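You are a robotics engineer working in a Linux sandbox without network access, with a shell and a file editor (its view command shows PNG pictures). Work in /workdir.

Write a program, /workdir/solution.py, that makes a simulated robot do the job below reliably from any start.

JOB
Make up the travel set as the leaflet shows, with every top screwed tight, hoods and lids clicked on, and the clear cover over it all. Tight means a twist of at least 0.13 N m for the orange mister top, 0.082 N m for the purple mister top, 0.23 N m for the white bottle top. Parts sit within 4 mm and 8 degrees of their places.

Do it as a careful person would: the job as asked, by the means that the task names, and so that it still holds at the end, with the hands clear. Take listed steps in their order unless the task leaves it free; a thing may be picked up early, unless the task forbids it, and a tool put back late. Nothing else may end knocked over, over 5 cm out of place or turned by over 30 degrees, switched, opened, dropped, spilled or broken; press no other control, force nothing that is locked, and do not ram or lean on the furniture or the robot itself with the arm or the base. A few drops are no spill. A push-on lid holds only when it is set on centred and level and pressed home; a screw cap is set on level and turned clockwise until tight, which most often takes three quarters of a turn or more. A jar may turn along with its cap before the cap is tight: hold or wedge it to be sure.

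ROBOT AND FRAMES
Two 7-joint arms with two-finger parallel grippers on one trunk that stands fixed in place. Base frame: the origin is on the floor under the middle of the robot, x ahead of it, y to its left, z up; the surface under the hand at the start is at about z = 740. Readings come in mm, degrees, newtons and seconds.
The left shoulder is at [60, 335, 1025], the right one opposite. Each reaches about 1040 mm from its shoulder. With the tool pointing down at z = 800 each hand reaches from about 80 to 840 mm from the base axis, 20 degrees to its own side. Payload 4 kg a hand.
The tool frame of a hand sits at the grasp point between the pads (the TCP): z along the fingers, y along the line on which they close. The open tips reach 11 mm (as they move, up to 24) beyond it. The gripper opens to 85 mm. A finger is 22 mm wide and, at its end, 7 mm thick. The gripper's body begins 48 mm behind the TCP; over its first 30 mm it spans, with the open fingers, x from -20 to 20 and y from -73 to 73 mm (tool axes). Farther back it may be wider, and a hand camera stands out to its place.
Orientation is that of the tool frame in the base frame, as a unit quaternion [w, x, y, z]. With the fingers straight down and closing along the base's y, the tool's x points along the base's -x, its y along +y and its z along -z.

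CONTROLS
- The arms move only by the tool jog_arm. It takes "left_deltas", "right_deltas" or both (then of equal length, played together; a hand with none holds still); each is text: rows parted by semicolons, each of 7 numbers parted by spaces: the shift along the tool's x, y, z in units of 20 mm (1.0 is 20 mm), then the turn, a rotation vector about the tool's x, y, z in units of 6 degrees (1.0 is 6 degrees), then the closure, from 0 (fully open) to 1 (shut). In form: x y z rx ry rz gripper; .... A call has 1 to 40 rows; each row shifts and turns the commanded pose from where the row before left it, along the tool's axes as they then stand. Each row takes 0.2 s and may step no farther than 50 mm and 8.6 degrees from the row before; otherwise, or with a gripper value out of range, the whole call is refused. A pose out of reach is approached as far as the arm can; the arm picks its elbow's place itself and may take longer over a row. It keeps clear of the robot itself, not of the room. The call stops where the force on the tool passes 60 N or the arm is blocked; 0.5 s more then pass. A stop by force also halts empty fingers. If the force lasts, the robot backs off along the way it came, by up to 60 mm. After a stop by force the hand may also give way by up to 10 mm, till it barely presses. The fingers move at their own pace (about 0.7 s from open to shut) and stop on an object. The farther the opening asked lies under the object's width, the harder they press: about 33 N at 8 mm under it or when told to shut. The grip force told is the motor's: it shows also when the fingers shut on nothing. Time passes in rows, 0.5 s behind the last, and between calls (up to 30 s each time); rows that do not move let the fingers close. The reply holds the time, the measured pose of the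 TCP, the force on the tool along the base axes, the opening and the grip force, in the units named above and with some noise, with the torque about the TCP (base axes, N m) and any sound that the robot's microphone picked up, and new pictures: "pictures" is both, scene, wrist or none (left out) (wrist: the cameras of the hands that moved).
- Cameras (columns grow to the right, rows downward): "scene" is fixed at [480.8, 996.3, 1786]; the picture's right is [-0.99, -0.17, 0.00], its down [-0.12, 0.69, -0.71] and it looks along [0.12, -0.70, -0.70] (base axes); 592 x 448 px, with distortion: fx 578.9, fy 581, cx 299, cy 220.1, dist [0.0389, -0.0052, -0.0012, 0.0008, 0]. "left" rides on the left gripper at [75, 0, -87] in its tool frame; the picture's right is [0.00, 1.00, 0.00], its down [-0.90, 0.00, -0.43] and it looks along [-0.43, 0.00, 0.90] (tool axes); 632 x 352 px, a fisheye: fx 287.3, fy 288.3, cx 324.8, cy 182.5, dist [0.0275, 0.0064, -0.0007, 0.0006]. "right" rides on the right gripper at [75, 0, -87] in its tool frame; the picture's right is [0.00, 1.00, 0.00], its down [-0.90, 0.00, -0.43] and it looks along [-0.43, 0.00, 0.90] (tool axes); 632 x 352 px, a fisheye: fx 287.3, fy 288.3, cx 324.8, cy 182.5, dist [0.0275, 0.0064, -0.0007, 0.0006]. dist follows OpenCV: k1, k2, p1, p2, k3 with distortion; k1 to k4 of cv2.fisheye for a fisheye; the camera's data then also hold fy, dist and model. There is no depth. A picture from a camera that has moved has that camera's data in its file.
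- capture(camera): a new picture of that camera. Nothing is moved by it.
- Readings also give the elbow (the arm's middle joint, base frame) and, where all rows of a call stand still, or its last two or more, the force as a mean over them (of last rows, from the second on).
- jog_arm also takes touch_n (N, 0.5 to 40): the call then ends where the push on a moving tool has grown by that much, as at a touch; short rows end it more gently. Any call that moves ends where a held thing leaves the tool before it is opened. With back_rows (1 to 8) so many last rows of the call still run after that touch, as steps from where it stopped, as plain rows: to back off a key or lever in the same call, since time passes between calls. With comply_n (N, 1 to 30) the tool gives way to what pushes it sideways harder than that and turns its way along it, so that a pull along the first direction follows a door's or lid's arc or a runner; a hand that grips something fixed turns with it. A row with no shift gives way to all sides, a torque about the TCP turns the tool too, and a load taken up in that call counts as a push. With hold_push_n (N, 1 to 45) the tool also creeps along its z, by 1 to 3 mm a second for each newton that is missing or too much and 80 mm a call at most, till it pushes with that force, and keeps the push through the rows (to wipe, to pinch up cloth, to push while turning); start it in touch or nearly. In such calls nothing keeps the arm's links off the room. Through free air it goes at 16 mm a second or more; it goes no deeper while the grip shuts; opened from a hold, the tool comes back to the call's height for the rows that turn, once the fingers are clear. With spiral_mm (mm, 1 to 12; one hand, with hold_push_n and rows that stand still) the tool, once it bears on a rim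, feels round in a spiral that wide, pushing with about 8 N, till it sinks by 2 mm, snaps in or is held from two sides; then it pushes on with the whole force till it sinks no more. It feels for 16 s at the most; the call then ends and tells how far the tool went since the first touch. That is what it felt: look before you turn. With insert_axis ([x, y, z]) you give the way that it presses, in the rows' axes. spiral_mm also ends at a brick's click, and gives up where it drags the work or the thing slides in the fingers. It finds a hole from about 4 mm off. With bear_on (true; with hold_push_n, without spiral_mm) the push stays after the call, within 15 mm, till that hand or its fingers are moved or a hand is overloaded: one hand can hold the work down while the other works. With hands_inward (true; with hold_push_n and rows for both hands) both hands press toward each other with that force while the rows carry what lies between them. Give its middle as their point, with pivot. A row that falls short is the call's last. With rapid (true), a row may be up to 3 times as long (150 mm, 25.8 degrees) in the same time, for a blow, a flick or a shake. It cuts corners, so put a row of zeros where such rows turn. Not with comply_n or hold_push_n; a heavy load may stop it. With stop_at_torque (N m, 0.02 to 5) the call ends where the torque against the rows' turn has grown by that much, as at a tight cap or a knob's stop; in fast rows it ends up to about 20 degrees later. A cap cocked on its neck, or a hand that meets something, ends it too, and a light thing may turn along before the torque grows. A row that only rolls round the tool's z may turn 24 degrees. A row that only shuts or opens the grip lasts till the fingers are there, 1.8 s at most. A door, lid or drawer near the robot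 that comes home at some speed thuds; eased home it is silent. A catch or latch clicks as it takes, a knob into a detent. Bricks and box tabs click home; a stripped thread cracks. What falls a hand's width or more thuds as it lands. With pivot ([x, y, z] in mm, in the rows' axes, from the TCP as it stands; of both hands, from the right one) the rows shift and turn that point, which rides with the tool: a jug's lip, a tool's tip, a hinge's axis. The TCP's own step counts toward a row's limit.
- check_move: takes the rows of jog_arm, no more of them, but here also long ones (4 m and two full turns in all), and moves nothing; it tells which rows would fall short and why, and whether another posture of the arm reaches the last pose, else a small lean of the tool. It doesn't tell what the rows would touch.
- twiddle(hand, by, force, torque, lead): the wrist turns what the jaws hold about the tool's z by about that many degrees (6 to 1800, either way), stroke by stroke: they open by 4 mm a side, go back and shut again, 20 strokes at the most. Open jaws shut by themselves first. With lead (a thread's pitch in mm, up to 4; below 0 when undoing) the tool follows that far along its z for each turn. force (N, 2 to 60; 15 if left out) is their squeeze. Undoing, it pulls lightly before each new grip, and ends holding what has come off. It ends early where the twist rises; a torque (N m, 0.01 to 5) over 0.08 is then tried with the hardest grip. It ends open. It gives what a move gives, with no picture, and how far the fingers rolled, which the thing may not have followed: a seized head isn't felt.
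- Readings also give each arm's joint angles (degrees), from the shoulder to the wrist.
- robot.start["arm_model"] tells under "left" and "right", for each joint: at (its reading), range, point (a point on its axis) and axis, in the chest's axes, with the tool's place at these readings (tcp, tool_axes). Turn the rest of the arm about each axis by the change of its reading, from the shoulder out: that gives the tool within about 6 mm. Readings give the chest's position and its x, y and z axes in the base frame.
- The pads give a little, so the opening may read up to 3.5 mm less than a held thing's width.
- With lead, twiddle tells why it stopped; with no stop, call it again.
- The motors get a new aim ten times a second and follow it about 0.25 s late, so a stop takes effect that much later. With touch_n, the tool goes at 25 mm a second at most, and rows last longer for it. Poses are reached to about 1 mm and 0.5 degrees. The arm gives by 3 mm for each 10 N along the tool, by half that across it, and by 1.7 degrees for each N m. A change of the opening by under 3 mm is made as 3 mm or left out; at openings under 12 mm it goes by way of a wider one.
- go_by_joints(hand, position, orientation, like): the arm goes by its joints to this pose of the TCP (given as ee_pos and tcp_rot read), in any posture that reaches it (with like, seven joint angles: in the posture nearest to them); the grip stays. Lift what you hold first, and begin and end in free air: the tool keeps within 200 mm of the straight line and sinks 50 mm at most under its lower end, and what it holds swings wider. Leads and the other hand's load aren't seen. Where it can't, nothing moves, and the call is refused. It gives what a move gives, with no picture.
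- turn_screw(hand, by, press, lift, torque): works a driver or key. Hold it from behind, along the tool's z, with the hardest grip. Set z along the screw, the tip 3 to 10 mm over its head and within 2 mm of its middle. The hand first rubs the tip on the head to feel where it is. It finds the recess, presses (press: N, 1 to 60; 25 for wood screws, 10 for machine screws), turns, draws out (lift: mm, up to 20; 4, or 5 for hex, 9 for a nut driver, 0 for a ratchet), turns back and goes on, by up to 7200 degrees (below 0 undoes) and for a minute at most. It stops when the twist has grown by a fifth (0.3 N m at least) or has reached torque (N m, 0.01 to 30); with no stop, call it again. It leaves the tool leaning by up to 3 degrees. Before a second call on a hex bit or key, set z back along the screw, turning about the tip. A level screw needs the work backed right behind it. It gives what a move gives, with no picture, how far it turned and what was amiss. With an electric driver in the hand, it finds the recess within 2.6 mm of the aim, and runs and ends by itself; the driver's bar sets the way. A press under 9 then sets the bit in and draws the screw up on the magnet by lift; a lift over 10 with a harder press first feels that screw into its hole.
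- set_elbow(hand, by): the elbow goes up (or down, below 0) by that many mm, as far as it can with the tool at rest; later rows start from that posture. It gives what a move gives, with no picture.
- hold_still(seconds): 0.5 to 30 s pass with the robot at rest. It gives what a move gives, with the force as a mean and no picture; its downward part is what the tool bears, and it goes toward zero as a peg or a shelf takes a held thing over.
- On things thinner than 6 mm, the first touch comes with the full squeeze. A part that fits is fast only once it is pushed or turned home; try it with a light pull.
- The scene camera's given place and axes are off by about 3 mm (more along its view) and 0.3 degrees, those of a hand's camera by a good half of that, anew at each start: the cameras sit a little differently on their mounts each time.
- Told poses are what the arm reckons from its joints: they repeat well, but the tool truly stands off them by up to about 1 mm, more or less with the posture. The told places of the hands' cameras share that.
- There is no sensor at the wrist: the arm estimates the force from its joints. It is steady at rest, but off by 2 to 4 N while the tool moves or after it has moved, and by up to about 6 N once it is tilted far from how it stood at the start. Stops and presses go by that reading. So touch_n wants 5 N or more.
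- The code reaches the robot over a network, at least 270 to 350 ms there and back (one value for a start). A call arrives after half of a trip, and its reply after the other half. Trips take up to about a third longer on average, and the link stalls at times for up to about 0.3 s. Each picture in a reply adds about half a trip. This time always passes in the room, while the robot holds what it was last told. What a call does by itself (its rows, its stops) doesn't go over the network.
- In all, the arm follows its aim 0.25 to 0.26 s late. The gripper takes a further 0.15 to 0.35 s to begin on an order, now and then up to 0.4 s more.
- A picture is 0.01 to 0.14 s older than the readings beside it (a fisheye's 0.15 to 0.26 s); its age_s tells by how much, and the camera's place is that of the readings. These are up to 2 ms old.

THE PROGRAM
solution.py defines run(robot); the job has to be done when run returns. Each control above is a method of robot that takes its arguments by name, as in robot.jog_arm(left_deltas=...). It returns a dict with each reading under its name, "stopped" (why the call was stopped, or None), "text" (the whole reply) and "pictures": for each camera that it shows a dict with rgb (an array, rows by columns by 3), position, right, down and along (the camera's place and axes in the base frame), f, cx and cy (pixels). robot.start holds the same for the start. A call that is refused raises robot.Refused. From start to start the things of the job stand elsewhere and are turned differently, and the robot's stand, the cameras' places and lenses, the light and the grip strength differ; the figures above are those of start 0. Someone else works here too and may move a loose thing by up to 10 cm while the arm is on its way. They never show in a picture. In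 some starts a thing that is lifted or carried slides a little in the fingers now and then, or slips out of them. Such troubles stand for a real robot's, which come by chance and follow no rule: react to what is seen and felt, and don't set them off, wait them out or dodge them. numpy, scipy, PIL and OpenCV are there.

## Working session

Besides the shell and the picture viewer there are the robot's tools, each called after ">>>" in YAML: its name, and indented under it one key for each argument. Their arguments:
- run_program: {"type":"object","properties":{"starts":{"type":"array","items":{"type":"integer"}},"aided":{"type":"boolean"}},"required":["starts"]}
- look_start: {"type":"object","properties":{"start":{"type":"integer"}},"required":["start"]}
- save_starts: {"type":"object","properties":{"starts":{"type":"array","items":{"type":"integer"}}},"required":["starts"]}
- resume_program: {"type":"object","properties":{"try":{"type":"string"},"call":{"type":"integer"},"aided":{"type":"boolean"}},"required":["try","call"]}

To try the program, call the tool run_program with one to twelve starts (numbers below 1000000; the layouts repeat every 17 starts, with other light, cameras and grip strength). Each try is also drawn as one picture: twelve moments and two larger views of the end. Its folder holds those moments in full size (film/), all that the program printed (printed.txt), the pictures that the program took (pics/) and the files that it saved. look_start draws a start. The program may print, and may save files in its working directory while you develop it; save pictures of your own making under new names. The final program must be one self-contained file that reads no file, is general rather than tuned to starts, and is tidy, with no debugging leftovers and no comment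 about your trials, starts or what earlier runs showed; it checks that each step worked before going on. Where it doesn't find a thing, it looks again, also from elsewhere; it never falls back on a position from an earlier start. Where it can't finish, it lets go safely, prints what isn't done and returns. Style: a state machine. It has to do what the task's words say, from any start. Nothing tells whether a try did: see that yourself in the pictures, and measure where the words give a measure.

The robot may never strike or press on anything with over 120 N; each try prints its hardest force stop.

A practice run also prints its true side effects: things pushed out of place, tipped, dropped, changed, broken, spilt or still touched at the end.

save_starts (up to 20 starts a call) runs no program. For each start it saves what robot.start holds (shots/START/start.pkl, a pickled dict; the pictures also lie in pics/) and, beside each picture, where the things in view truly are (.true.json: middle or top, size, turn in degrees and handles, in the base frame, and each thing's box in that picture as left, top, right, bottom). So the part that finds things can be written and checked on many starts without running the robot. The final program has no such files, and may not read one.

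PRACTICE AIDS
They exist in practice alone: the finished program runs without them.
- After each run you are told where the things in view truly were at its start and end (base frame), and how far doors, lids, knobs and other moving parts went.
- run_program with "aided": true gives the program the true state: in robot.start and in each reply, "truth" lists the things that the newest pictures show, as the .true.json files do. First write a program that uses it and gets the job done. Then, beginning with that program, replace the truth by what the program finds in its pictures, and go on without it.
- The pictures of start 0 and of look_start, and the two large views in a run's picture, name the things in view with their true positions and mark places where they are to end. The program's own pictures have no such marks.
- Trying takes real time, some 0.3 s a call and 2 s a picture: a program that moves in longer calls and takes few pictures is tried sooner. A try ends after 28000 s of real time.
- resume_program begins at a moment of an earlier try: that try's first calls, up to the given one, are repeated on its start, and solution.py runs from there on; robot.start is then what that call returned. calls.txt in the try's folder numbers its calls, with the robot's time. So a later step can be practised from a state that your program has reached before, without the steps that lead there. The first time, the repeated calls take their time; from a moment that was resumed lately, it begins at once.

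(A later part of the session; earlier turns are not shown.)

```bash
cd /workdir; ls; ls dev dev/src; wc -l dev/src/*; ls runs | tail -30
```

```text
dev
pics
runs
shots
solution.py
start0
v
dev:
bang.sh
base.py
cam.py
data.py
drops.pkl
e1.py
e10.py
e11.py
e12.py
e13.py
e14.py
e15.py
e16.py
e2.py
e3.py
e4.py
e5.py
e6.py
e7.py
e8.py
e9.py
ins.py
lib.py
mk.py
mont.py
p.py
pr.py
rep.py
shim.py
slides.py
src
src_v1
src_v2
stat.py
t1.py
t_dist.py
t_drop.py
t_exam.py
t_fall.py
t_fit.py
t_fit2.py
t_held.py
t_held2.py
t_held3.py
t_hood.py
t_ladder.py
t_plan.py
t_read.py
t_side.py
t_slide.py
t_stuck.py
tw.py
worlds.pkl
x1.py
x2.py
x3.py
x4.py
x5.py
x6.py

dev/src:
a_head.py
b_things.py
c_view.py
d_find.py
e_arm.py
f_plan.py
g_job.py
   149 dev/src/a_head.py
   233 dev/src/b_things.py
   175 dev/src/c_view.py
   486 dev/src/d_find.py
   254 dev/src/e_arm.py
   330 dev/src/f_plan.py
   486 dev/src/g_job.py
  2113 total
042_start22
042_start23
042_start24
042_start25
042_start3
042_start4
043_start26
043_start27
043_start28
043_start29
043_start30
043_start31
043_start32
043_start33
043_start34
043_start35
043_start36
043_start37
044_start17
044_start18
044_start19
044_start20
044_start21
044_start22
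044_start23
044_start24
044_start25
044_start26
044_start27
044_start28
```

```bash
cd /workdir/dev/src; cat a_head.py b_things.py c_view.py
```

```text
"""Makes up the travel set: bottles, tops, hoods, pots, lids and tools go into the case, the cover over them.

Lengths are in mm, angles in degrees, forces in N. A hand's attitude is given by its heading (where the
fingers point, seen from above), its lean from the vertical and its roll about the heading.
"""
import contextlib
import copy
import functools
import itertools
import math
from dataclasses import dataclass, replace

import cv2
import numpy as np
from scipy.spatial import cKDTree
from scipy.spatial.transform import Rotation

TABLE, TABLE_EDGE = 740.0, 495.0
UP = np.array([0.0, 0.0, 1.0])
HANDS = ('left', 'right')
TRAVEL_HEIGHT = 950.0


class Trouble(Exception):
    """A step did not go as it should."""


class Knock(Trouble):
    """A hand or its load has run into something."""


# ---------------------------------------------------------------------------------------------- geometry

def turn(angle):
    c, s = math.cos(math.radians(angle)), math.sin(math.radians(angle))
    return np.array([[c, -s, 0.0], [s, c, 0.0], [0.0, 0.0, 1.0]])


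def attitude(heading, lean, roll=0.0):
    """Tool axes, with the camera on the upper, far side of the fingers."""
    (c, cr), (s, sr) = np.cos(np.radians((lean, roll))), np.sin(np.radians((lean, roll)))
    return turn(heading) @ np.array([[c, 0.0, s], [-s * sr, -cr, c * sr], [s * cr, -sr, -c * cr]])


def swung(axis):
    """The shortest rotation that brings the vertical onto an axis."""
    spin, c, s = turn(azimuth(axis)), axis[2], math.hypot(axis[0], axis[1])
    return spin @ np.array([[c, 0.0, s], [0.0, 1.0, 0.0], [-s, 0.0, c]]) @ spin.T


def pitch_of(axis, heading):
    """How far an axis leans from the vertical toward a heading."""
    return math.degrees(math.atan2(turn(heading)[:, 0] @ axis, axis[2]))


def azimuth(vector):
    return math.degrees(math.atan2(vector[1], vector[0]))


def unit(vectors):
    return vectors / (np.linalg.norm(vectors, axis=-1, keepdims=True) + 1e-9)


def wrap(angle, period=360.0):
    return (angle + period / 2) % period - period / 2


def point(xy, z):
    return np.array([xy[0], xy[1], z], float)


def apart(a, b):
    return math.hypot(a[0] - b[0], a[1] - b[1])


def circle(radius, height, count=48):
    """Points of a level circle round the z axis, and the tangents at them."""
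    a = np.linspace(0, 2 * np.pi, count, endpoint=False)
    c, s = np.cos(a), np.sin(a)
    return np.stack([radius * c, radius * s, np.full(count, float(height))], 1), np.stack([-s, c, 0 * a], 1)


def line(a, b, pitch=3.0):
    """Points along a straight edge, short of its ends, and the tangents at them."""
    a, b = np.array(a, float), np.array(b, float)
    length = np.linalg.norm(b - a)
    t = np.linspace(1.2, length - 1.2, max(2, int(length / pitch)))[:, None] / length
    return a + t * (b - a), np.tile((b - a) / length, (len(t), 1))


def joined(edges):
    return np.vstack([e[0] for e in edges]), np.vstack([e[1] for e in edges])


def rectangle(length, width, height, pitch=3.0):
    corners = [(u * length / 2, v * width / 2, height) for u, v in ((-1, -1), (1, -1), (1, 1), (-1, 1))]
    return joined([line(corners[i - 1], corners[i], pitch) for i in range(4)])


# ----------------------------------------------------------------------------------------------- gripper

# The point between the finger tips lies this far beyond the TCP. The camera's place is given from that point.
GRIP_DEPTH = 12.0
CAMERA = np.array([75.0, 0.0, -87.0 - GRIP_DEPTH])


def finger_links(opening):
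    """The links of one finger: outline in the tool's (y, z) plane and half width along x."""
    y = opening / 2
    tip = math.sqrt(57.5 ** 2 - (y - 5.7) ** 2) - 33
    swing = math.radians(40) - math.asin((y - 5.7) / 57.5)
    elbow = np.array([30.6 + 31.8 * math.cos(swing - 0.13), -83.5 + 31.8 * math.sin(swing - 0.13)])
    knuckle = np.array([y + 25.5, tip - 51])
    inner = np.array([y + 7.5, tip - 44.5])
    return [
        ([(y, tip), (y + 7.3, tip), (y + 7.3, tip - 38), (y, tip - 38)], 11.0),
        ([(y + 7, tip - 17), (y + 12, tip - 22), (y + 15, tip - 36), (y + 7, tip - 38)], 9.0),
        ([(y + 2, tip - 38), (y + 14, tip - 36), knuckle + (3, 5.5), knuckle + (6, 0), knuckle + (0, -6),
          inner + (-4, -6)], 13.5),
        ([knuckle + (0, 6), knuckle + (6, 2), elbow + (6, 0), elbow + (-6, 0), knuckle + (-6, 0)], 10.0),
        ([inner + (0, 6), inner + (6, 2), (19, -79), (7, -77), inner + (-6, 2)], 19.5),
        ([elbow + (6, 0), (37, -90), (25, -83), elbow + (-4, 5)], 10.0)]


def finger_corners(opening):
    """Corner points, in the tool frame, of each link of both fingers."""
    return [np.array([(x, side * y, z) for y, z in outline for x in (-half, half)])
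            for outline, half in finger_links(opening) for side in (-1, 1)]


def prism(outline, half, pitch=6.0):
    """Points (a, b, c) on a prism: its outline is given in (a, b), and c runs from -half to half."""
    outline = np.array(outline, float)
    rim = np.vstack([np.linspace(a, b, math.ceil(apart(a, b) / pitch), endpoint=False)
                     for a, b in zip(outline, np.roll(outline, -1, 0))])
    return np.vstack([np.column_stack([rim, np.full(len(rim), c)]) for c in np.linspace(-half, half, 2 + int(half / 6))])


@functools.cache
def hand_points(opening):
    """Points, in the tool frame, all over the fingers, the body, the wrist and the camera."""
    palm = ([(-22, -48), (22, -48), (38, -78), (38, -96), (-38, -96), (-38, -78)], 19.0)
    fittings = (([(-55, -78), (-30, -78), (-30, -118), (-55, -118)], 18.0),
                ([(62, -95), (91, -80), (101, -100), (72, -114), (38, -124), (38, -112)], 14.0),
                ([(38, -136), (84, -136), (84, -160), (38, -160)], 46.0))
    parts = [prism(*link)[:, (2, 0, 1)] * (1, side, 1) for link in finger_links(opening) for side in (-1, 1)]
    parts += [prism(*palm)[:, (2, 0, 1)]] + [prism(*fitting)[:, (0, 2, 1)] for fitting in fittings]
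    parts += [circle(38 if z > -190 else 48, z, 24)[0] for z in range(-96, -330, -14)]
    return np.vstack(parts)

# ------------------------------------------------------------------------------------------------ things

# Log red/green and blue/green against the table, the spread of these, and the range of log brightness.
COLOURS = {
    'green': ((-0.50, -0.16), 0.09, -2.2, 0.4), 'yellow': ((0.13, -0.60), 0.09, -2.0, 0.5),
    'pink': ((0.42, 0.32), 0.09, -2.4, 0.3), 'orange': ((0.46, -0.43), 0.09, -1.5, 0.1),
    'purple': ((0.26, 0.71), 0.11, -1.7, 0.1), 'red': ((0.84, -0.03), 0.13, -2.0, -0.2),
    'teal': ((-0.61, 0.14), 0.10, -1.4, 0.4), 'white': ((-0.055, 0.12), 0.045, -1.0, 0.8),
    'clear': ((0.0, 0.02), 0.06, -0.7, 0.8), 'black': ((-0.07, 0.18), 0.13, -3.0, -1.0),
    'wood': ((0.21, -0.22), 0.08, -1.3, 0.1), 'plate': ((-0.18, 0.22), 0.05, -0.7, 0.5),
    'navy': ((-0.29, 0.36), 0.08, -1.6, -0.3)}


@dataclass(frozen=True, eq=False)
class Kind:
    """A round thing, described by pairs of radius and height over its foot.

    Its rings are the edges that tell it from above, its rims are the other ones. It has its colour from the
    first to the last of the tinted heights, and at the start its foot is at the given z.
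    """
    name: str
    colour: str
    tinted: tuple
    profile: tuple
    rings: tuple
    rims: tuple = ()
    hollow: tuple = ((0, 0),)
    foot: float = TABLE

    @property
    def height(self):
        return self.profile[-1][1]

    @property
    def tail(self):
        return -self.profile[0][1]

    @property
    def radius(self):
        return max(r for r, _ in self.profile)

    def radius_at(self, height):
        radii, heights = zip(*self.profile)
        return np.interp(height, heights, radii, 0, 0)

    def holds(self, points):
        """Which points lie inside the material."""
        radii, heights = zip(*self.hollow)
        out, z = np.hypot(points[..., 0], points[..., 1]), points[..., 2]
        return (out < self.radius_at(z) - 0.3) & (out > np.interp(z, heights, radii, -1, -1) + 0.3)

    def slices(self):
        """Radii and heights of circles all along the outside."""
        return np.vstack([np.linspace(a, b, 2 + int((b[1] - a[1]) / 9)) for a, b in zip(self.profile, self.profile[1:])])


def squeeze_bottle(colour):
    return Kind(colour + ' bottle', colour, (2, 80), ((18, 0), (18, 63), (10, 70), (10, 86)), ((7, 86), (17.7, 64)),
                ((17.3, 0.5),), ((7, 3), (7, 86)))


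def mister_top(colour):
    profile = ((1.6, -68), (1.6, -26), (3.5, -20), (3.5, -0.1), (12, 0), (12, 16), (8.5, 16.5), (8.5, 22), (7, 23), (7, 38))
    return Kind(colour + ' mister top', colour, (2, 36), profile, ((6.8, 37), (12.1, 16)), ((12, 0),), foot=818.0)


def hood(colour):
    return Kind(colour + ' hood', colour, (4, 24), ((11, 0), (11, 24)), ((10.8, 24),), ((11, 0),))


MISTER = Kind('mister bottle', 'clear', (2, 88), ((16.5, 0), (16.5, 68), (9.5, 75), (9.5, 90)),
              ((9.2, 90), (16.3, 68), (16.3, 35), (15.5, 1)))
GREEN, YELLOW, PINK = (squeeze_bottle(colour) for colour in ('green', 'yellow', 'pink'))
ORANGE_TOP, PURPLE_TOP = mister_top('orange'), mister_top('purple')
ORANGE_HOOD, PURPLE_HOOD = hood('orange'), hood('purple')
CAP = Kind('white bottle top', 'white', (2, 20), ((13.5, 0), (13.5, 22)), ((13.15, 21.3),),
           ((13.4, 0), (11, 0), (11, 17)), ((11, 0), (11, 17)))
POT = Kind('cream pot', 'white', (2, 28), ((21.3, 0), (21.3, 21), (19.5, 22), (19.5, 30)), ((16.25, 30), (19.5, 30)),
           ((16.25, 4), (21.3, 21), (21, 0.5)), ((16.25, 4), (16.25, 30)))
LID = Kind('pot lid', 'teal', (1, 10), ((22.5, 0), (22.5, 11)), ((22.4, 10.6),),
           ((22.5, 0), (20, 0), (20, 8)), ((20, 0), (20, 8)))
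FUNNEL = Kind('funnel', 'red', (1, 50), ((23, 0), (23, 3), (5.7, 35), (4.8, 54)), ((23.1, 2), (3, 54.5)),
              hollow=((21.5, 0), (4, 35), (3, 54)))
DROPPER = Kind('dropper', 'black', (58, 80), ((3.7, 0), (3.7, 55), (7, 56), (7, 78), (5, 81), (2, 85)), ((7.1, 78),),
               ((3.8, 3), (7, 57)), foot=746.0)
SPATULA = Kind('spatula', 'red', (3, 75), ((3.7, 0), (3.7, 50), (8, 51), (8, 78)), (), ((3.8, 3),), foot=746.0)
PADDLE = (16, 3)
HOODS, STICKS = (ORANGE_HOOD, PURPLE_HOOD), (DROPPER, SPATULA)


@dataclass(frozen=True, eq=False)
class Fixture:
    """A box-like thing. Its blocks and its marks, of the telling colour, are (from u, to u, width, top z)."""
    name: str
    colour: str
    blocks: tuple
    marks: tuple
    foot: float = TABLE
    tail: float = 0.0

    @property
    def height(self):
        return max(top for *_, top in self.blocks) - TABLE


CASE = Fixture('case', 'plate', ((-156, 156, 136, 770),), ((-151, 151, 126, 770),))
RACK = Fixture('rack', 'wood', ((-112, -3, 40, 818), (-112, 112, 48, 768)),
               ((-110, 110, 38, 766), (-112, 112, 48, 744)))
COVER = Fixture('cover', 'navy', ((-155, 155, 134, 853), (-30, 30, 15, 872)),
                ((-30, 30, 15, 870), (-30, 30, 15, 860)))

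PLATE = 770.0
# The case's wells: place along and across it, radius, and height of the floor.
WELLS = ((-120, 31, 16.7, 748), (-60, 31, 16.7, 748), (0, 31, 18.15, 748), (60, 31, 18.15, 748),
         (120, 31, 18.15, 748), (-112, -31, 21.8, 758), (-46, -31, 21.8, 758), (22, -31, 23.3, 758),
         (80, -31, 3.95, 748), (125, -31, 3.95, 748))
RACK_HOLES = {PURPLE_TOP: -85, ORANGE_TOP: -30, SPATULA: 35, DROPPER: 85}
# In the order in which they are searched for, the plainest first.
LOOSE = {GREEN: 1, YELLOW: 1, PINK: 1, FUNNEL: 1, LID: 2, POT: 2, PURPLE_HOOD: 1, ORANGE_HOOD: 1, CAP: 3, MISTER: 2}


def outline(kind, eye, pitch=1.6):
    """The edges of a part for an eye in its own frame: points, tangents, and which of them are in sight."""
    if kind is COVER:
        points, tangents = joined([rectangle(305.5, 128.8, 0, 4), rectangle(59, 15.2, kind.height, 1.5)])
        return points, tangents, np.ones(len(points), bool)
    edges = [circle(r, h, int((50 + 3 * r) / pitch)) for r, h in kind.rings + kind.rims]
    if kind is SPATULA:
        edges.append(rectangle(*PADDLE, kind.height, 0.6 * pitch))
    real = [True] * sum(len(points) for points, _ in edges)
    facing = azimuth(eye)
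    for (r0, h0), (r1, h1) in zip(kind.profile, kind.profile[1:]):
        cosine = (r0 + (r1 - r0) * (eye[2] - h0) / (h1 - h0)) / (math.hypot(eye[0], eye[1]) + 1e-6)
        for side in (-1, 1) if h1 - h0 > 8 else ():
            out = turn(facing + side * math.degrees(math.acos(np.clip(cosine, -1, 1))))[:, 0]
            if kind is SPATULA and h1 == kind.height:
                out = np.sign(out) * (*PADDLE, 0) / PADDLE[0]
            edges.append(line(r0 * out + h0 * UP, r1 * out + h1 * UP, pitch))
            real += [abs(cosine) < 0.5] * len(edges[-1][0])
    points, tangents = joined(edges)
    rays = points[:, None] + np.arange(2.5, 100)[:, None] * unit(eye - points)[:, None]
    return points, tangents, np.array(real) & ((kind is MISTER) | ~kind.holds(rays).any(1))


@dataclass(eq=False)
class Thing:
    """A thing at its place. It is doubtful if it has not been seen well enough to be taken."""
    kind: object
    xy: np.ndarray
    foot: float = TABLE
    yaw: float = 0.0
    axis: tuple = (0.0, 0.0, 1.0)
    doubtful: bool = False

    @classmethod
    def about(cls, kind, middle, axis, yaw=0.0):
        foot = middle - (kind.height - kind.tail) / 2 * np.array(axis)
        return cls(kind, foot[:2], foot[2], yaw, tuple(axis))

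    @property
    def frame(self):
        return swung(self.axis) @ turn(self.yaw)

    @property
    def upright(self):
        return self.tilt < 3

    @property
    def tilt(self):
        return math.degrees(math.atan2(math.hypot(*self.axis[:2]), self.axis[2]))

    @property
    def in_order(self):
        """Whether it is known to stand as such things do at the start."""
        return self.upright and abs(self.foot - self.kind.foot) < 2 and not self.doubtful

    @property
    def flipped(self):
        return Thing.about(self.kind, self.middle, -np.array(self.axis), self.yaw)

    @property
    def top(self):
        return self.centre(self.kind.height)

    @property
    def middle(self):
        return self.centre((self.kind.height - self.kind.tail) / 2)

    def centre(self, height=0.0):
        return point(self.xy, self.foot) + height * np.array(self.axis)

    def at(self, u, v=0.0):
        return self.xy + turn(self.yaw)[:2, :2] @ (u, v)

    def hulls(self):
        """Sets of points whose convex hulls cover the thing."""
        if isinstance(self.kind, Fixture):
            hulls = [np.array([(u, v, z) for u in np.linspace(a, b, 20) for v in np.linspace(-w / 2, w / 2, 9)
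                               for z in (0, top - TABLE)]) for a, b, w, top in self.kind.blocks]
        else:
            rims = [circle(r, h, 12)[0] for r, h in self.kind.slices]
            hulls = [np.vstack(pair) for pair in zip(rims, rims[1:])]
        frame = self.frame
        return [self.centre() + hull @ frame.T for hull in hulls]

    def surface(self):
        return np.vstack(self.hulls())

    @property
    def highest(self):
        return self.surface()[:, 2].max()

    def resting(self, level):
        """The same thing, with its lowest point at a level."""
        return replace(self, foot=self.foot + level - self.surface()[:, 2].min())

    def distance(self, points):
        """How far each of some points is from the thing, or from the space under it."""
        if isinstance(self.kind, Fixture):
            local = (points - self.centre()) @ self.frame
            gaps = np.array([np.stack([np.abs(local[..., 0] - (a + b) / 2) - (b - a) / 2, np.abs(local[..., 1]) - w / 2,
                                       local[..., 2] - top + TABLE], -1) for a, b, w, top in self.kind.blocks])
        else:
            gaps = np.array([np.stack([np.hypot(points[..., 0] - x, points[..., 1] - y) - r, points[..., 2] - z], -1)
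                             for x, y, z, r in self._columns()])
        return (np.linalg.norm(np.maximum(gaps, 0), axis=-1) + np.minimum(gaps.max(-1), 0)).min(0)

    def _columns(self):
        """Upright cylinders (x, y, top z, radius) that hold a round thing."""
        slices = dict(self.kind.slices).items() if self.upright else self.kind.slices
        return [(*self.centre(h) + r * math.hypot(*self.axis[:2]) * UP, r) for r, h in slices]

# ------------------------------------------------------------------------------------------------ seeing

class View:
    """A picture of a hand's camera, with the place that it was taken from."""

    def __init__(self, picture, tcp, tool, opening, offset=(0, 0, 0), white=None):
        self.picture, self.tcp, self.tool, self.opening = picture, tcp, tool, opening
        self.origin = np.asarray(picture['position'], float) + tool @ offset
        self.axes = np.array([picture['right'], picture['down'], picture['along']], float)
        self.focal = np.array([picture['f'], picture.get('fy', picture['f'])], float)
        self.centre = np.array([picture['cx'], picture['cy']], float) - 0.5
        self.lens = np.asarray(picture['dist'], float)
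        self.rgb = cv2.GaussianBlur(picture['rgb'].astype(np.float32), (0, 0), 0.7)
        self.log = np.log(self.rgb + 6)
        self.framed = self._frame_mask()
        self.free = self.framed * (1 - self._finger_mask())
        self.table = self._table_colour(white)

    def project(self, points):
        local = (np.asarray(points) - self.origin) @ self.axes.T
        across = np.hypot(local[..., 0], local[..., 1]) + 1e-9
        angle = np.minimum(np.arctan2(across, local[..., 2]), 1.5)
        scale = angle * (1 + angle ** 2 * np.polyval(self.lens[::-1], angle ** 2)) / across
        return local[..., :2] * scale[..., None] * self.focal + self.centre

    @staticmethod
    def sample(image, pixels):
        grid = np.asarray(pixels, np.float32)
        grid = grid if grid.ndim == 3 else grid.reshape(1, -1, 2)
        values = cv2.remap(image, grid[..., 0], grid[..., 1], cv2.INTER_LINEAR)
        return values.reshape(np.shape(pixels)[:-1] + image.shape[2:])

    def _frame_mask(self):
        rows, columns = np.indices(self.rgb.shape[:2])
        mask = (np.hypot(columns - self.centre[0], rows - self.centre[1]) < 1.08 * self.focal[0]).astype(np.float32)
        mask[:2] = mask[-2:] = mask[:, :2] = mask[:, -2:] = 0
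        return mask

    def _finger_mask(self):
        mask = np.zeros(self.rgb.shape[:2], np.uint8)
        for corners in finger_corners(self.opening):
            between = (corners[:, None] + corners[None]).reshape(-1, 3) / 2
            pixels = self.project(self.tcp + between @ self.tool.T)
            cv2.fillConvexPoly(mask, cv2.convexHull(np.round(pixels).astype(np.int32)), 1)
        return cv2.dilate(mask, np.ones((7, 7), np.uint8)).astype(np.float32)

    def covered_by(self, things, margin=2):
        mask = np.zeros(self.rgb.shape[:2], np.uint8)
        for hull in (hull for thing in things for hull in thing.hulls()):
            cv2.fillConvexPoly(mask, cv2.convexHull(np.round(self.project(hull)).astype(np.int32)), 1)
        return cv2.dilate(mask, np.ones((2 * margin + 1,) * 2, np.uint8)).astype(np.float32)

    def without(self, things, margin=2):
        """The same view, blind where some things stand."""
        view = copy.copy(self)
        view.free = self.free * (1 - self.covered_by(things, margin))
        return view

    def _table_colour(self, white):
        """Log colour of the bare table top, against which all other colours are judged."""
        x, y = np.meshgrid(np.arange(505, 900, 6.0), np.arange(-460, 560, 6.0))
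        pixels = self.project(np.stack([x, y, np.full_like(x, TABLE)], -1))
        colours = self.sample(self.log, pixels)[self.sample(self.free, pixels) > 0.99]
        if len(colours) < 50:
            return np.full(3, 5.0) if white is None else white
        tint = chroma(colours)
        usual = np.median(tint, 0) if white is None else chroma(white)
        for _ in range(3):
            distance = np.linalg.norm(tint - usual, axis=1)
            bare = distance <= max(0.06, np.percentile(distance, 5))
            usual = np.median(tint[bare], 0)
        return np.median(colours[bare], 0)

    def likeness(self, colour):
        """For each pixel, from 0 to 1, how well it matches a colour."""
        tint, spread, darkest, brightest = COLOURS[colour]
        relative = self.log - self.table.astype(np.float32)
        error = chroma(relative) - np.float32(tint)
        length = np.linalg.norm(tint)
        if length > 0.3:
            along = np.float32(tint) / length
            error = error - 0.5 * (error @ along)[..., None] * along
        light = relative[..., 1]
        beyond = np.maximum(0, np.maximum(darkest - light, light - brightest))
        match = np.exp(-0.5 * ((error ** 2).sum(-1) / spread ** 2 + (beyond / 0.15) ** 2))
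        if colour == 'clear':
            glints = self.detail()[..., 1] ** 2
            match = match * 1.6 * glints / (glints + 0.015 ** 2 + 4 * np.median(glints[self.free > 0]))
        return match.astype(np.float32)

    def detail(self):
        """The fine structure of the picture without its soft shadows: all that there is to see of clear plastic."""
        grey = self.log.mean(2)
        around = cv2.GaussianBlur(grey * self.free, (0, 0), 2.5) / (cv2.GaussianBlur(self.free, (0, 0), 2.5) + 1e-4)
        return np.dstack([cv2.GaussianBlur((grey - around) * self.free, (0, 0), 0.6)] * 3)

    def grain(self):
        """The crests of the picture's edges: each one's direction at twice its angle, shorter where it is faint."""
        gx, gy = (cv2.Sobel(self.log, -1, a, 1 - a, scale=0.125) for a in (1, 0))
        doubled = np.dstack([(gx * gx - gy * gy).sum(2), 2 * (gx * gy).sum(2)])
        energy, angle = np.linalg.norm(doubled, axis=2), np.arctan2(doubled[..., 1], doubled[..., 0]) / 2
        pixels, across = np.dstack(np.indices(energy.shape)[::-1]), np.dstack([np.cos(angle), np.sin(angle)])
        crest = energy >= np.maximum(self.sample(energy, pixels + across), self.sample(energy, pixels - across))
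        return doubled * (crest / (energy + 0.025 ** 2 + 4 * np.median(energy[self.framed > 0])))[..., None]

    def edges(self, points, tangents, reach, mask=None):
        """Offsets (pixels, along the normals) of the picture's edges from a model's, and how clear they are."""
        pixels = self.project(points)
        along = unit(self.project(points + 0.2 * tangents) - pixels)
        normals = along[:, ::-1] * (1, -1)
        steps = np.arange(-reach - 1, reach + 1.01, 0.5)
        probe = pixels[:, None] + steps[None, :, None] * normals[:, None]
        profile = sum(self.sample(self.rgb, probe + k * along[:, None]) for k in (-1, 0, 1)) / 3
        slope = np.linalg.norm(profile[:, 2:] - profile[:, :-2], axis=2)
        steps = steps[1:-1]
        inner = slope[:, 1:-1]
        peaks = inner * ((inner >= slope[:, :-2]) & (inner >= slope[:, 2:]))
        best = np.argmax(peaks * np.exp(-0.5 * (steps[1:-1] / reach) ** 2), axis=1)
        row = np.arange(len(points))
        before, peak, after = (slope[row, best + k] for k in (0, 1, 2))
        offsets = steps[best + 1] + 0.25 * np.clip((before - after) / (before - 2 * peak + after - 1e-6), -1, 1)
        contrast = peaks[row, best] / (0.04 * profile.mean((1, 2)) + 2.5)
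        seen = self.sample(self.free if mask is None else mask, pixels) > 0.99
        return pixels, normals, offsets, seen * contrast ** 2 / (1 + contrast ** 2), seen


def chroma(log_colour):
    return log_colour[..., ::2] - log_colour[..., 1:2]


def fit_edges(views, model, guess, freedom, reaches=(4, 3, 2, 1.5), unmasked=False):
    """Adjusts a model's parameters till its edges lie on those of the pictures.

    model(parameters, view) gives points, their tangents and which of them the view can see. freedom is how far
    each parameter may be expected to lie from the guess. Returns the parameters and the share of the visible
    model that an edge was found for.
    """
    guess, freedom = np.array(guess, float), np.array(freedom, float)
    values, support = guess.copy(), 0.0
    for reach in reaches:
        slopes, offsets, weights, visible = [], [], [], 0
        for view in views:
            points, tangents, shown = model(values, view)
            pixels, normals, offset, weight, seen = view.edges(points, tangents, reach, view.framed if unmasked else None)
            moved = [view.project(model(values + step, view)[0]) for step in 0.05 * np.eye(len(values))]
            slopes.append(np.stack([((m - pixels) * normals).sum(1) / 0.05 for m in moved], 1))
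            offsets.append(offset)
            weights.append(weight * shown)
            visible += (seen * shown).sum()
        slopes, offsets, weights = np.vstack(slopes), np.concatenate(offsets), np.concatenate(weights)
        change = np.zeros(len(values))
        for tolerance in np.geomspace(reach, 0.5, 6):
            trust = weights / (1 + ((offsets - slopes @ change) / tolerance) ** 2) ** 2
            change = np.linalg.solve(slopes.T @ (slopes * trust[:, None]) + np.diag(freedom ** -2),
                                     slopes.T @ (trust * offsets) + (guess - values) / freedom ** 2)
        values = values + change
        support = (weights * (np.abs(offsets - slopes @ change) < 1.0)).sum() / (visible + 4)
    return values, support


def camera_offset(views):
    """How far, in the tool's axes, a camera sits from its told place; judged by the open finger tips."""
    points, tangents = joined([line(a, b, 0.8) for s in (-1, 1) for a, b in (
        ((10.65, s * 42.6, 7.6), (10.65, s * 49.3, 7.6)), ((7, s * 42.6, 10.75), (-7, s * 42.6, 10.75)),
        ((10.65, s * 49.3, 6), (10.65, s * 49.3, -4)), ((-10.9, s * 42.6, 4), (-10.9, s * 42.6, -15)))])

    def model(offset, view):
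        return view.tcp + (points - offset) @ view.tool.T, tangents @ view.tool.T, 1.0

    guesses = itertools.product((-4, 0, 4), range(-6, 7, 2), (-6, -2, 2, 6))
    offset, support = max((fit_edges(views, model, guess, (3, 3, 4), (5, 3, 2), unmasked=True) for guess in guesses),
                          key=lambda fit: fit[1])
    return offset if support > 0.4 else np.zeros(3)
```

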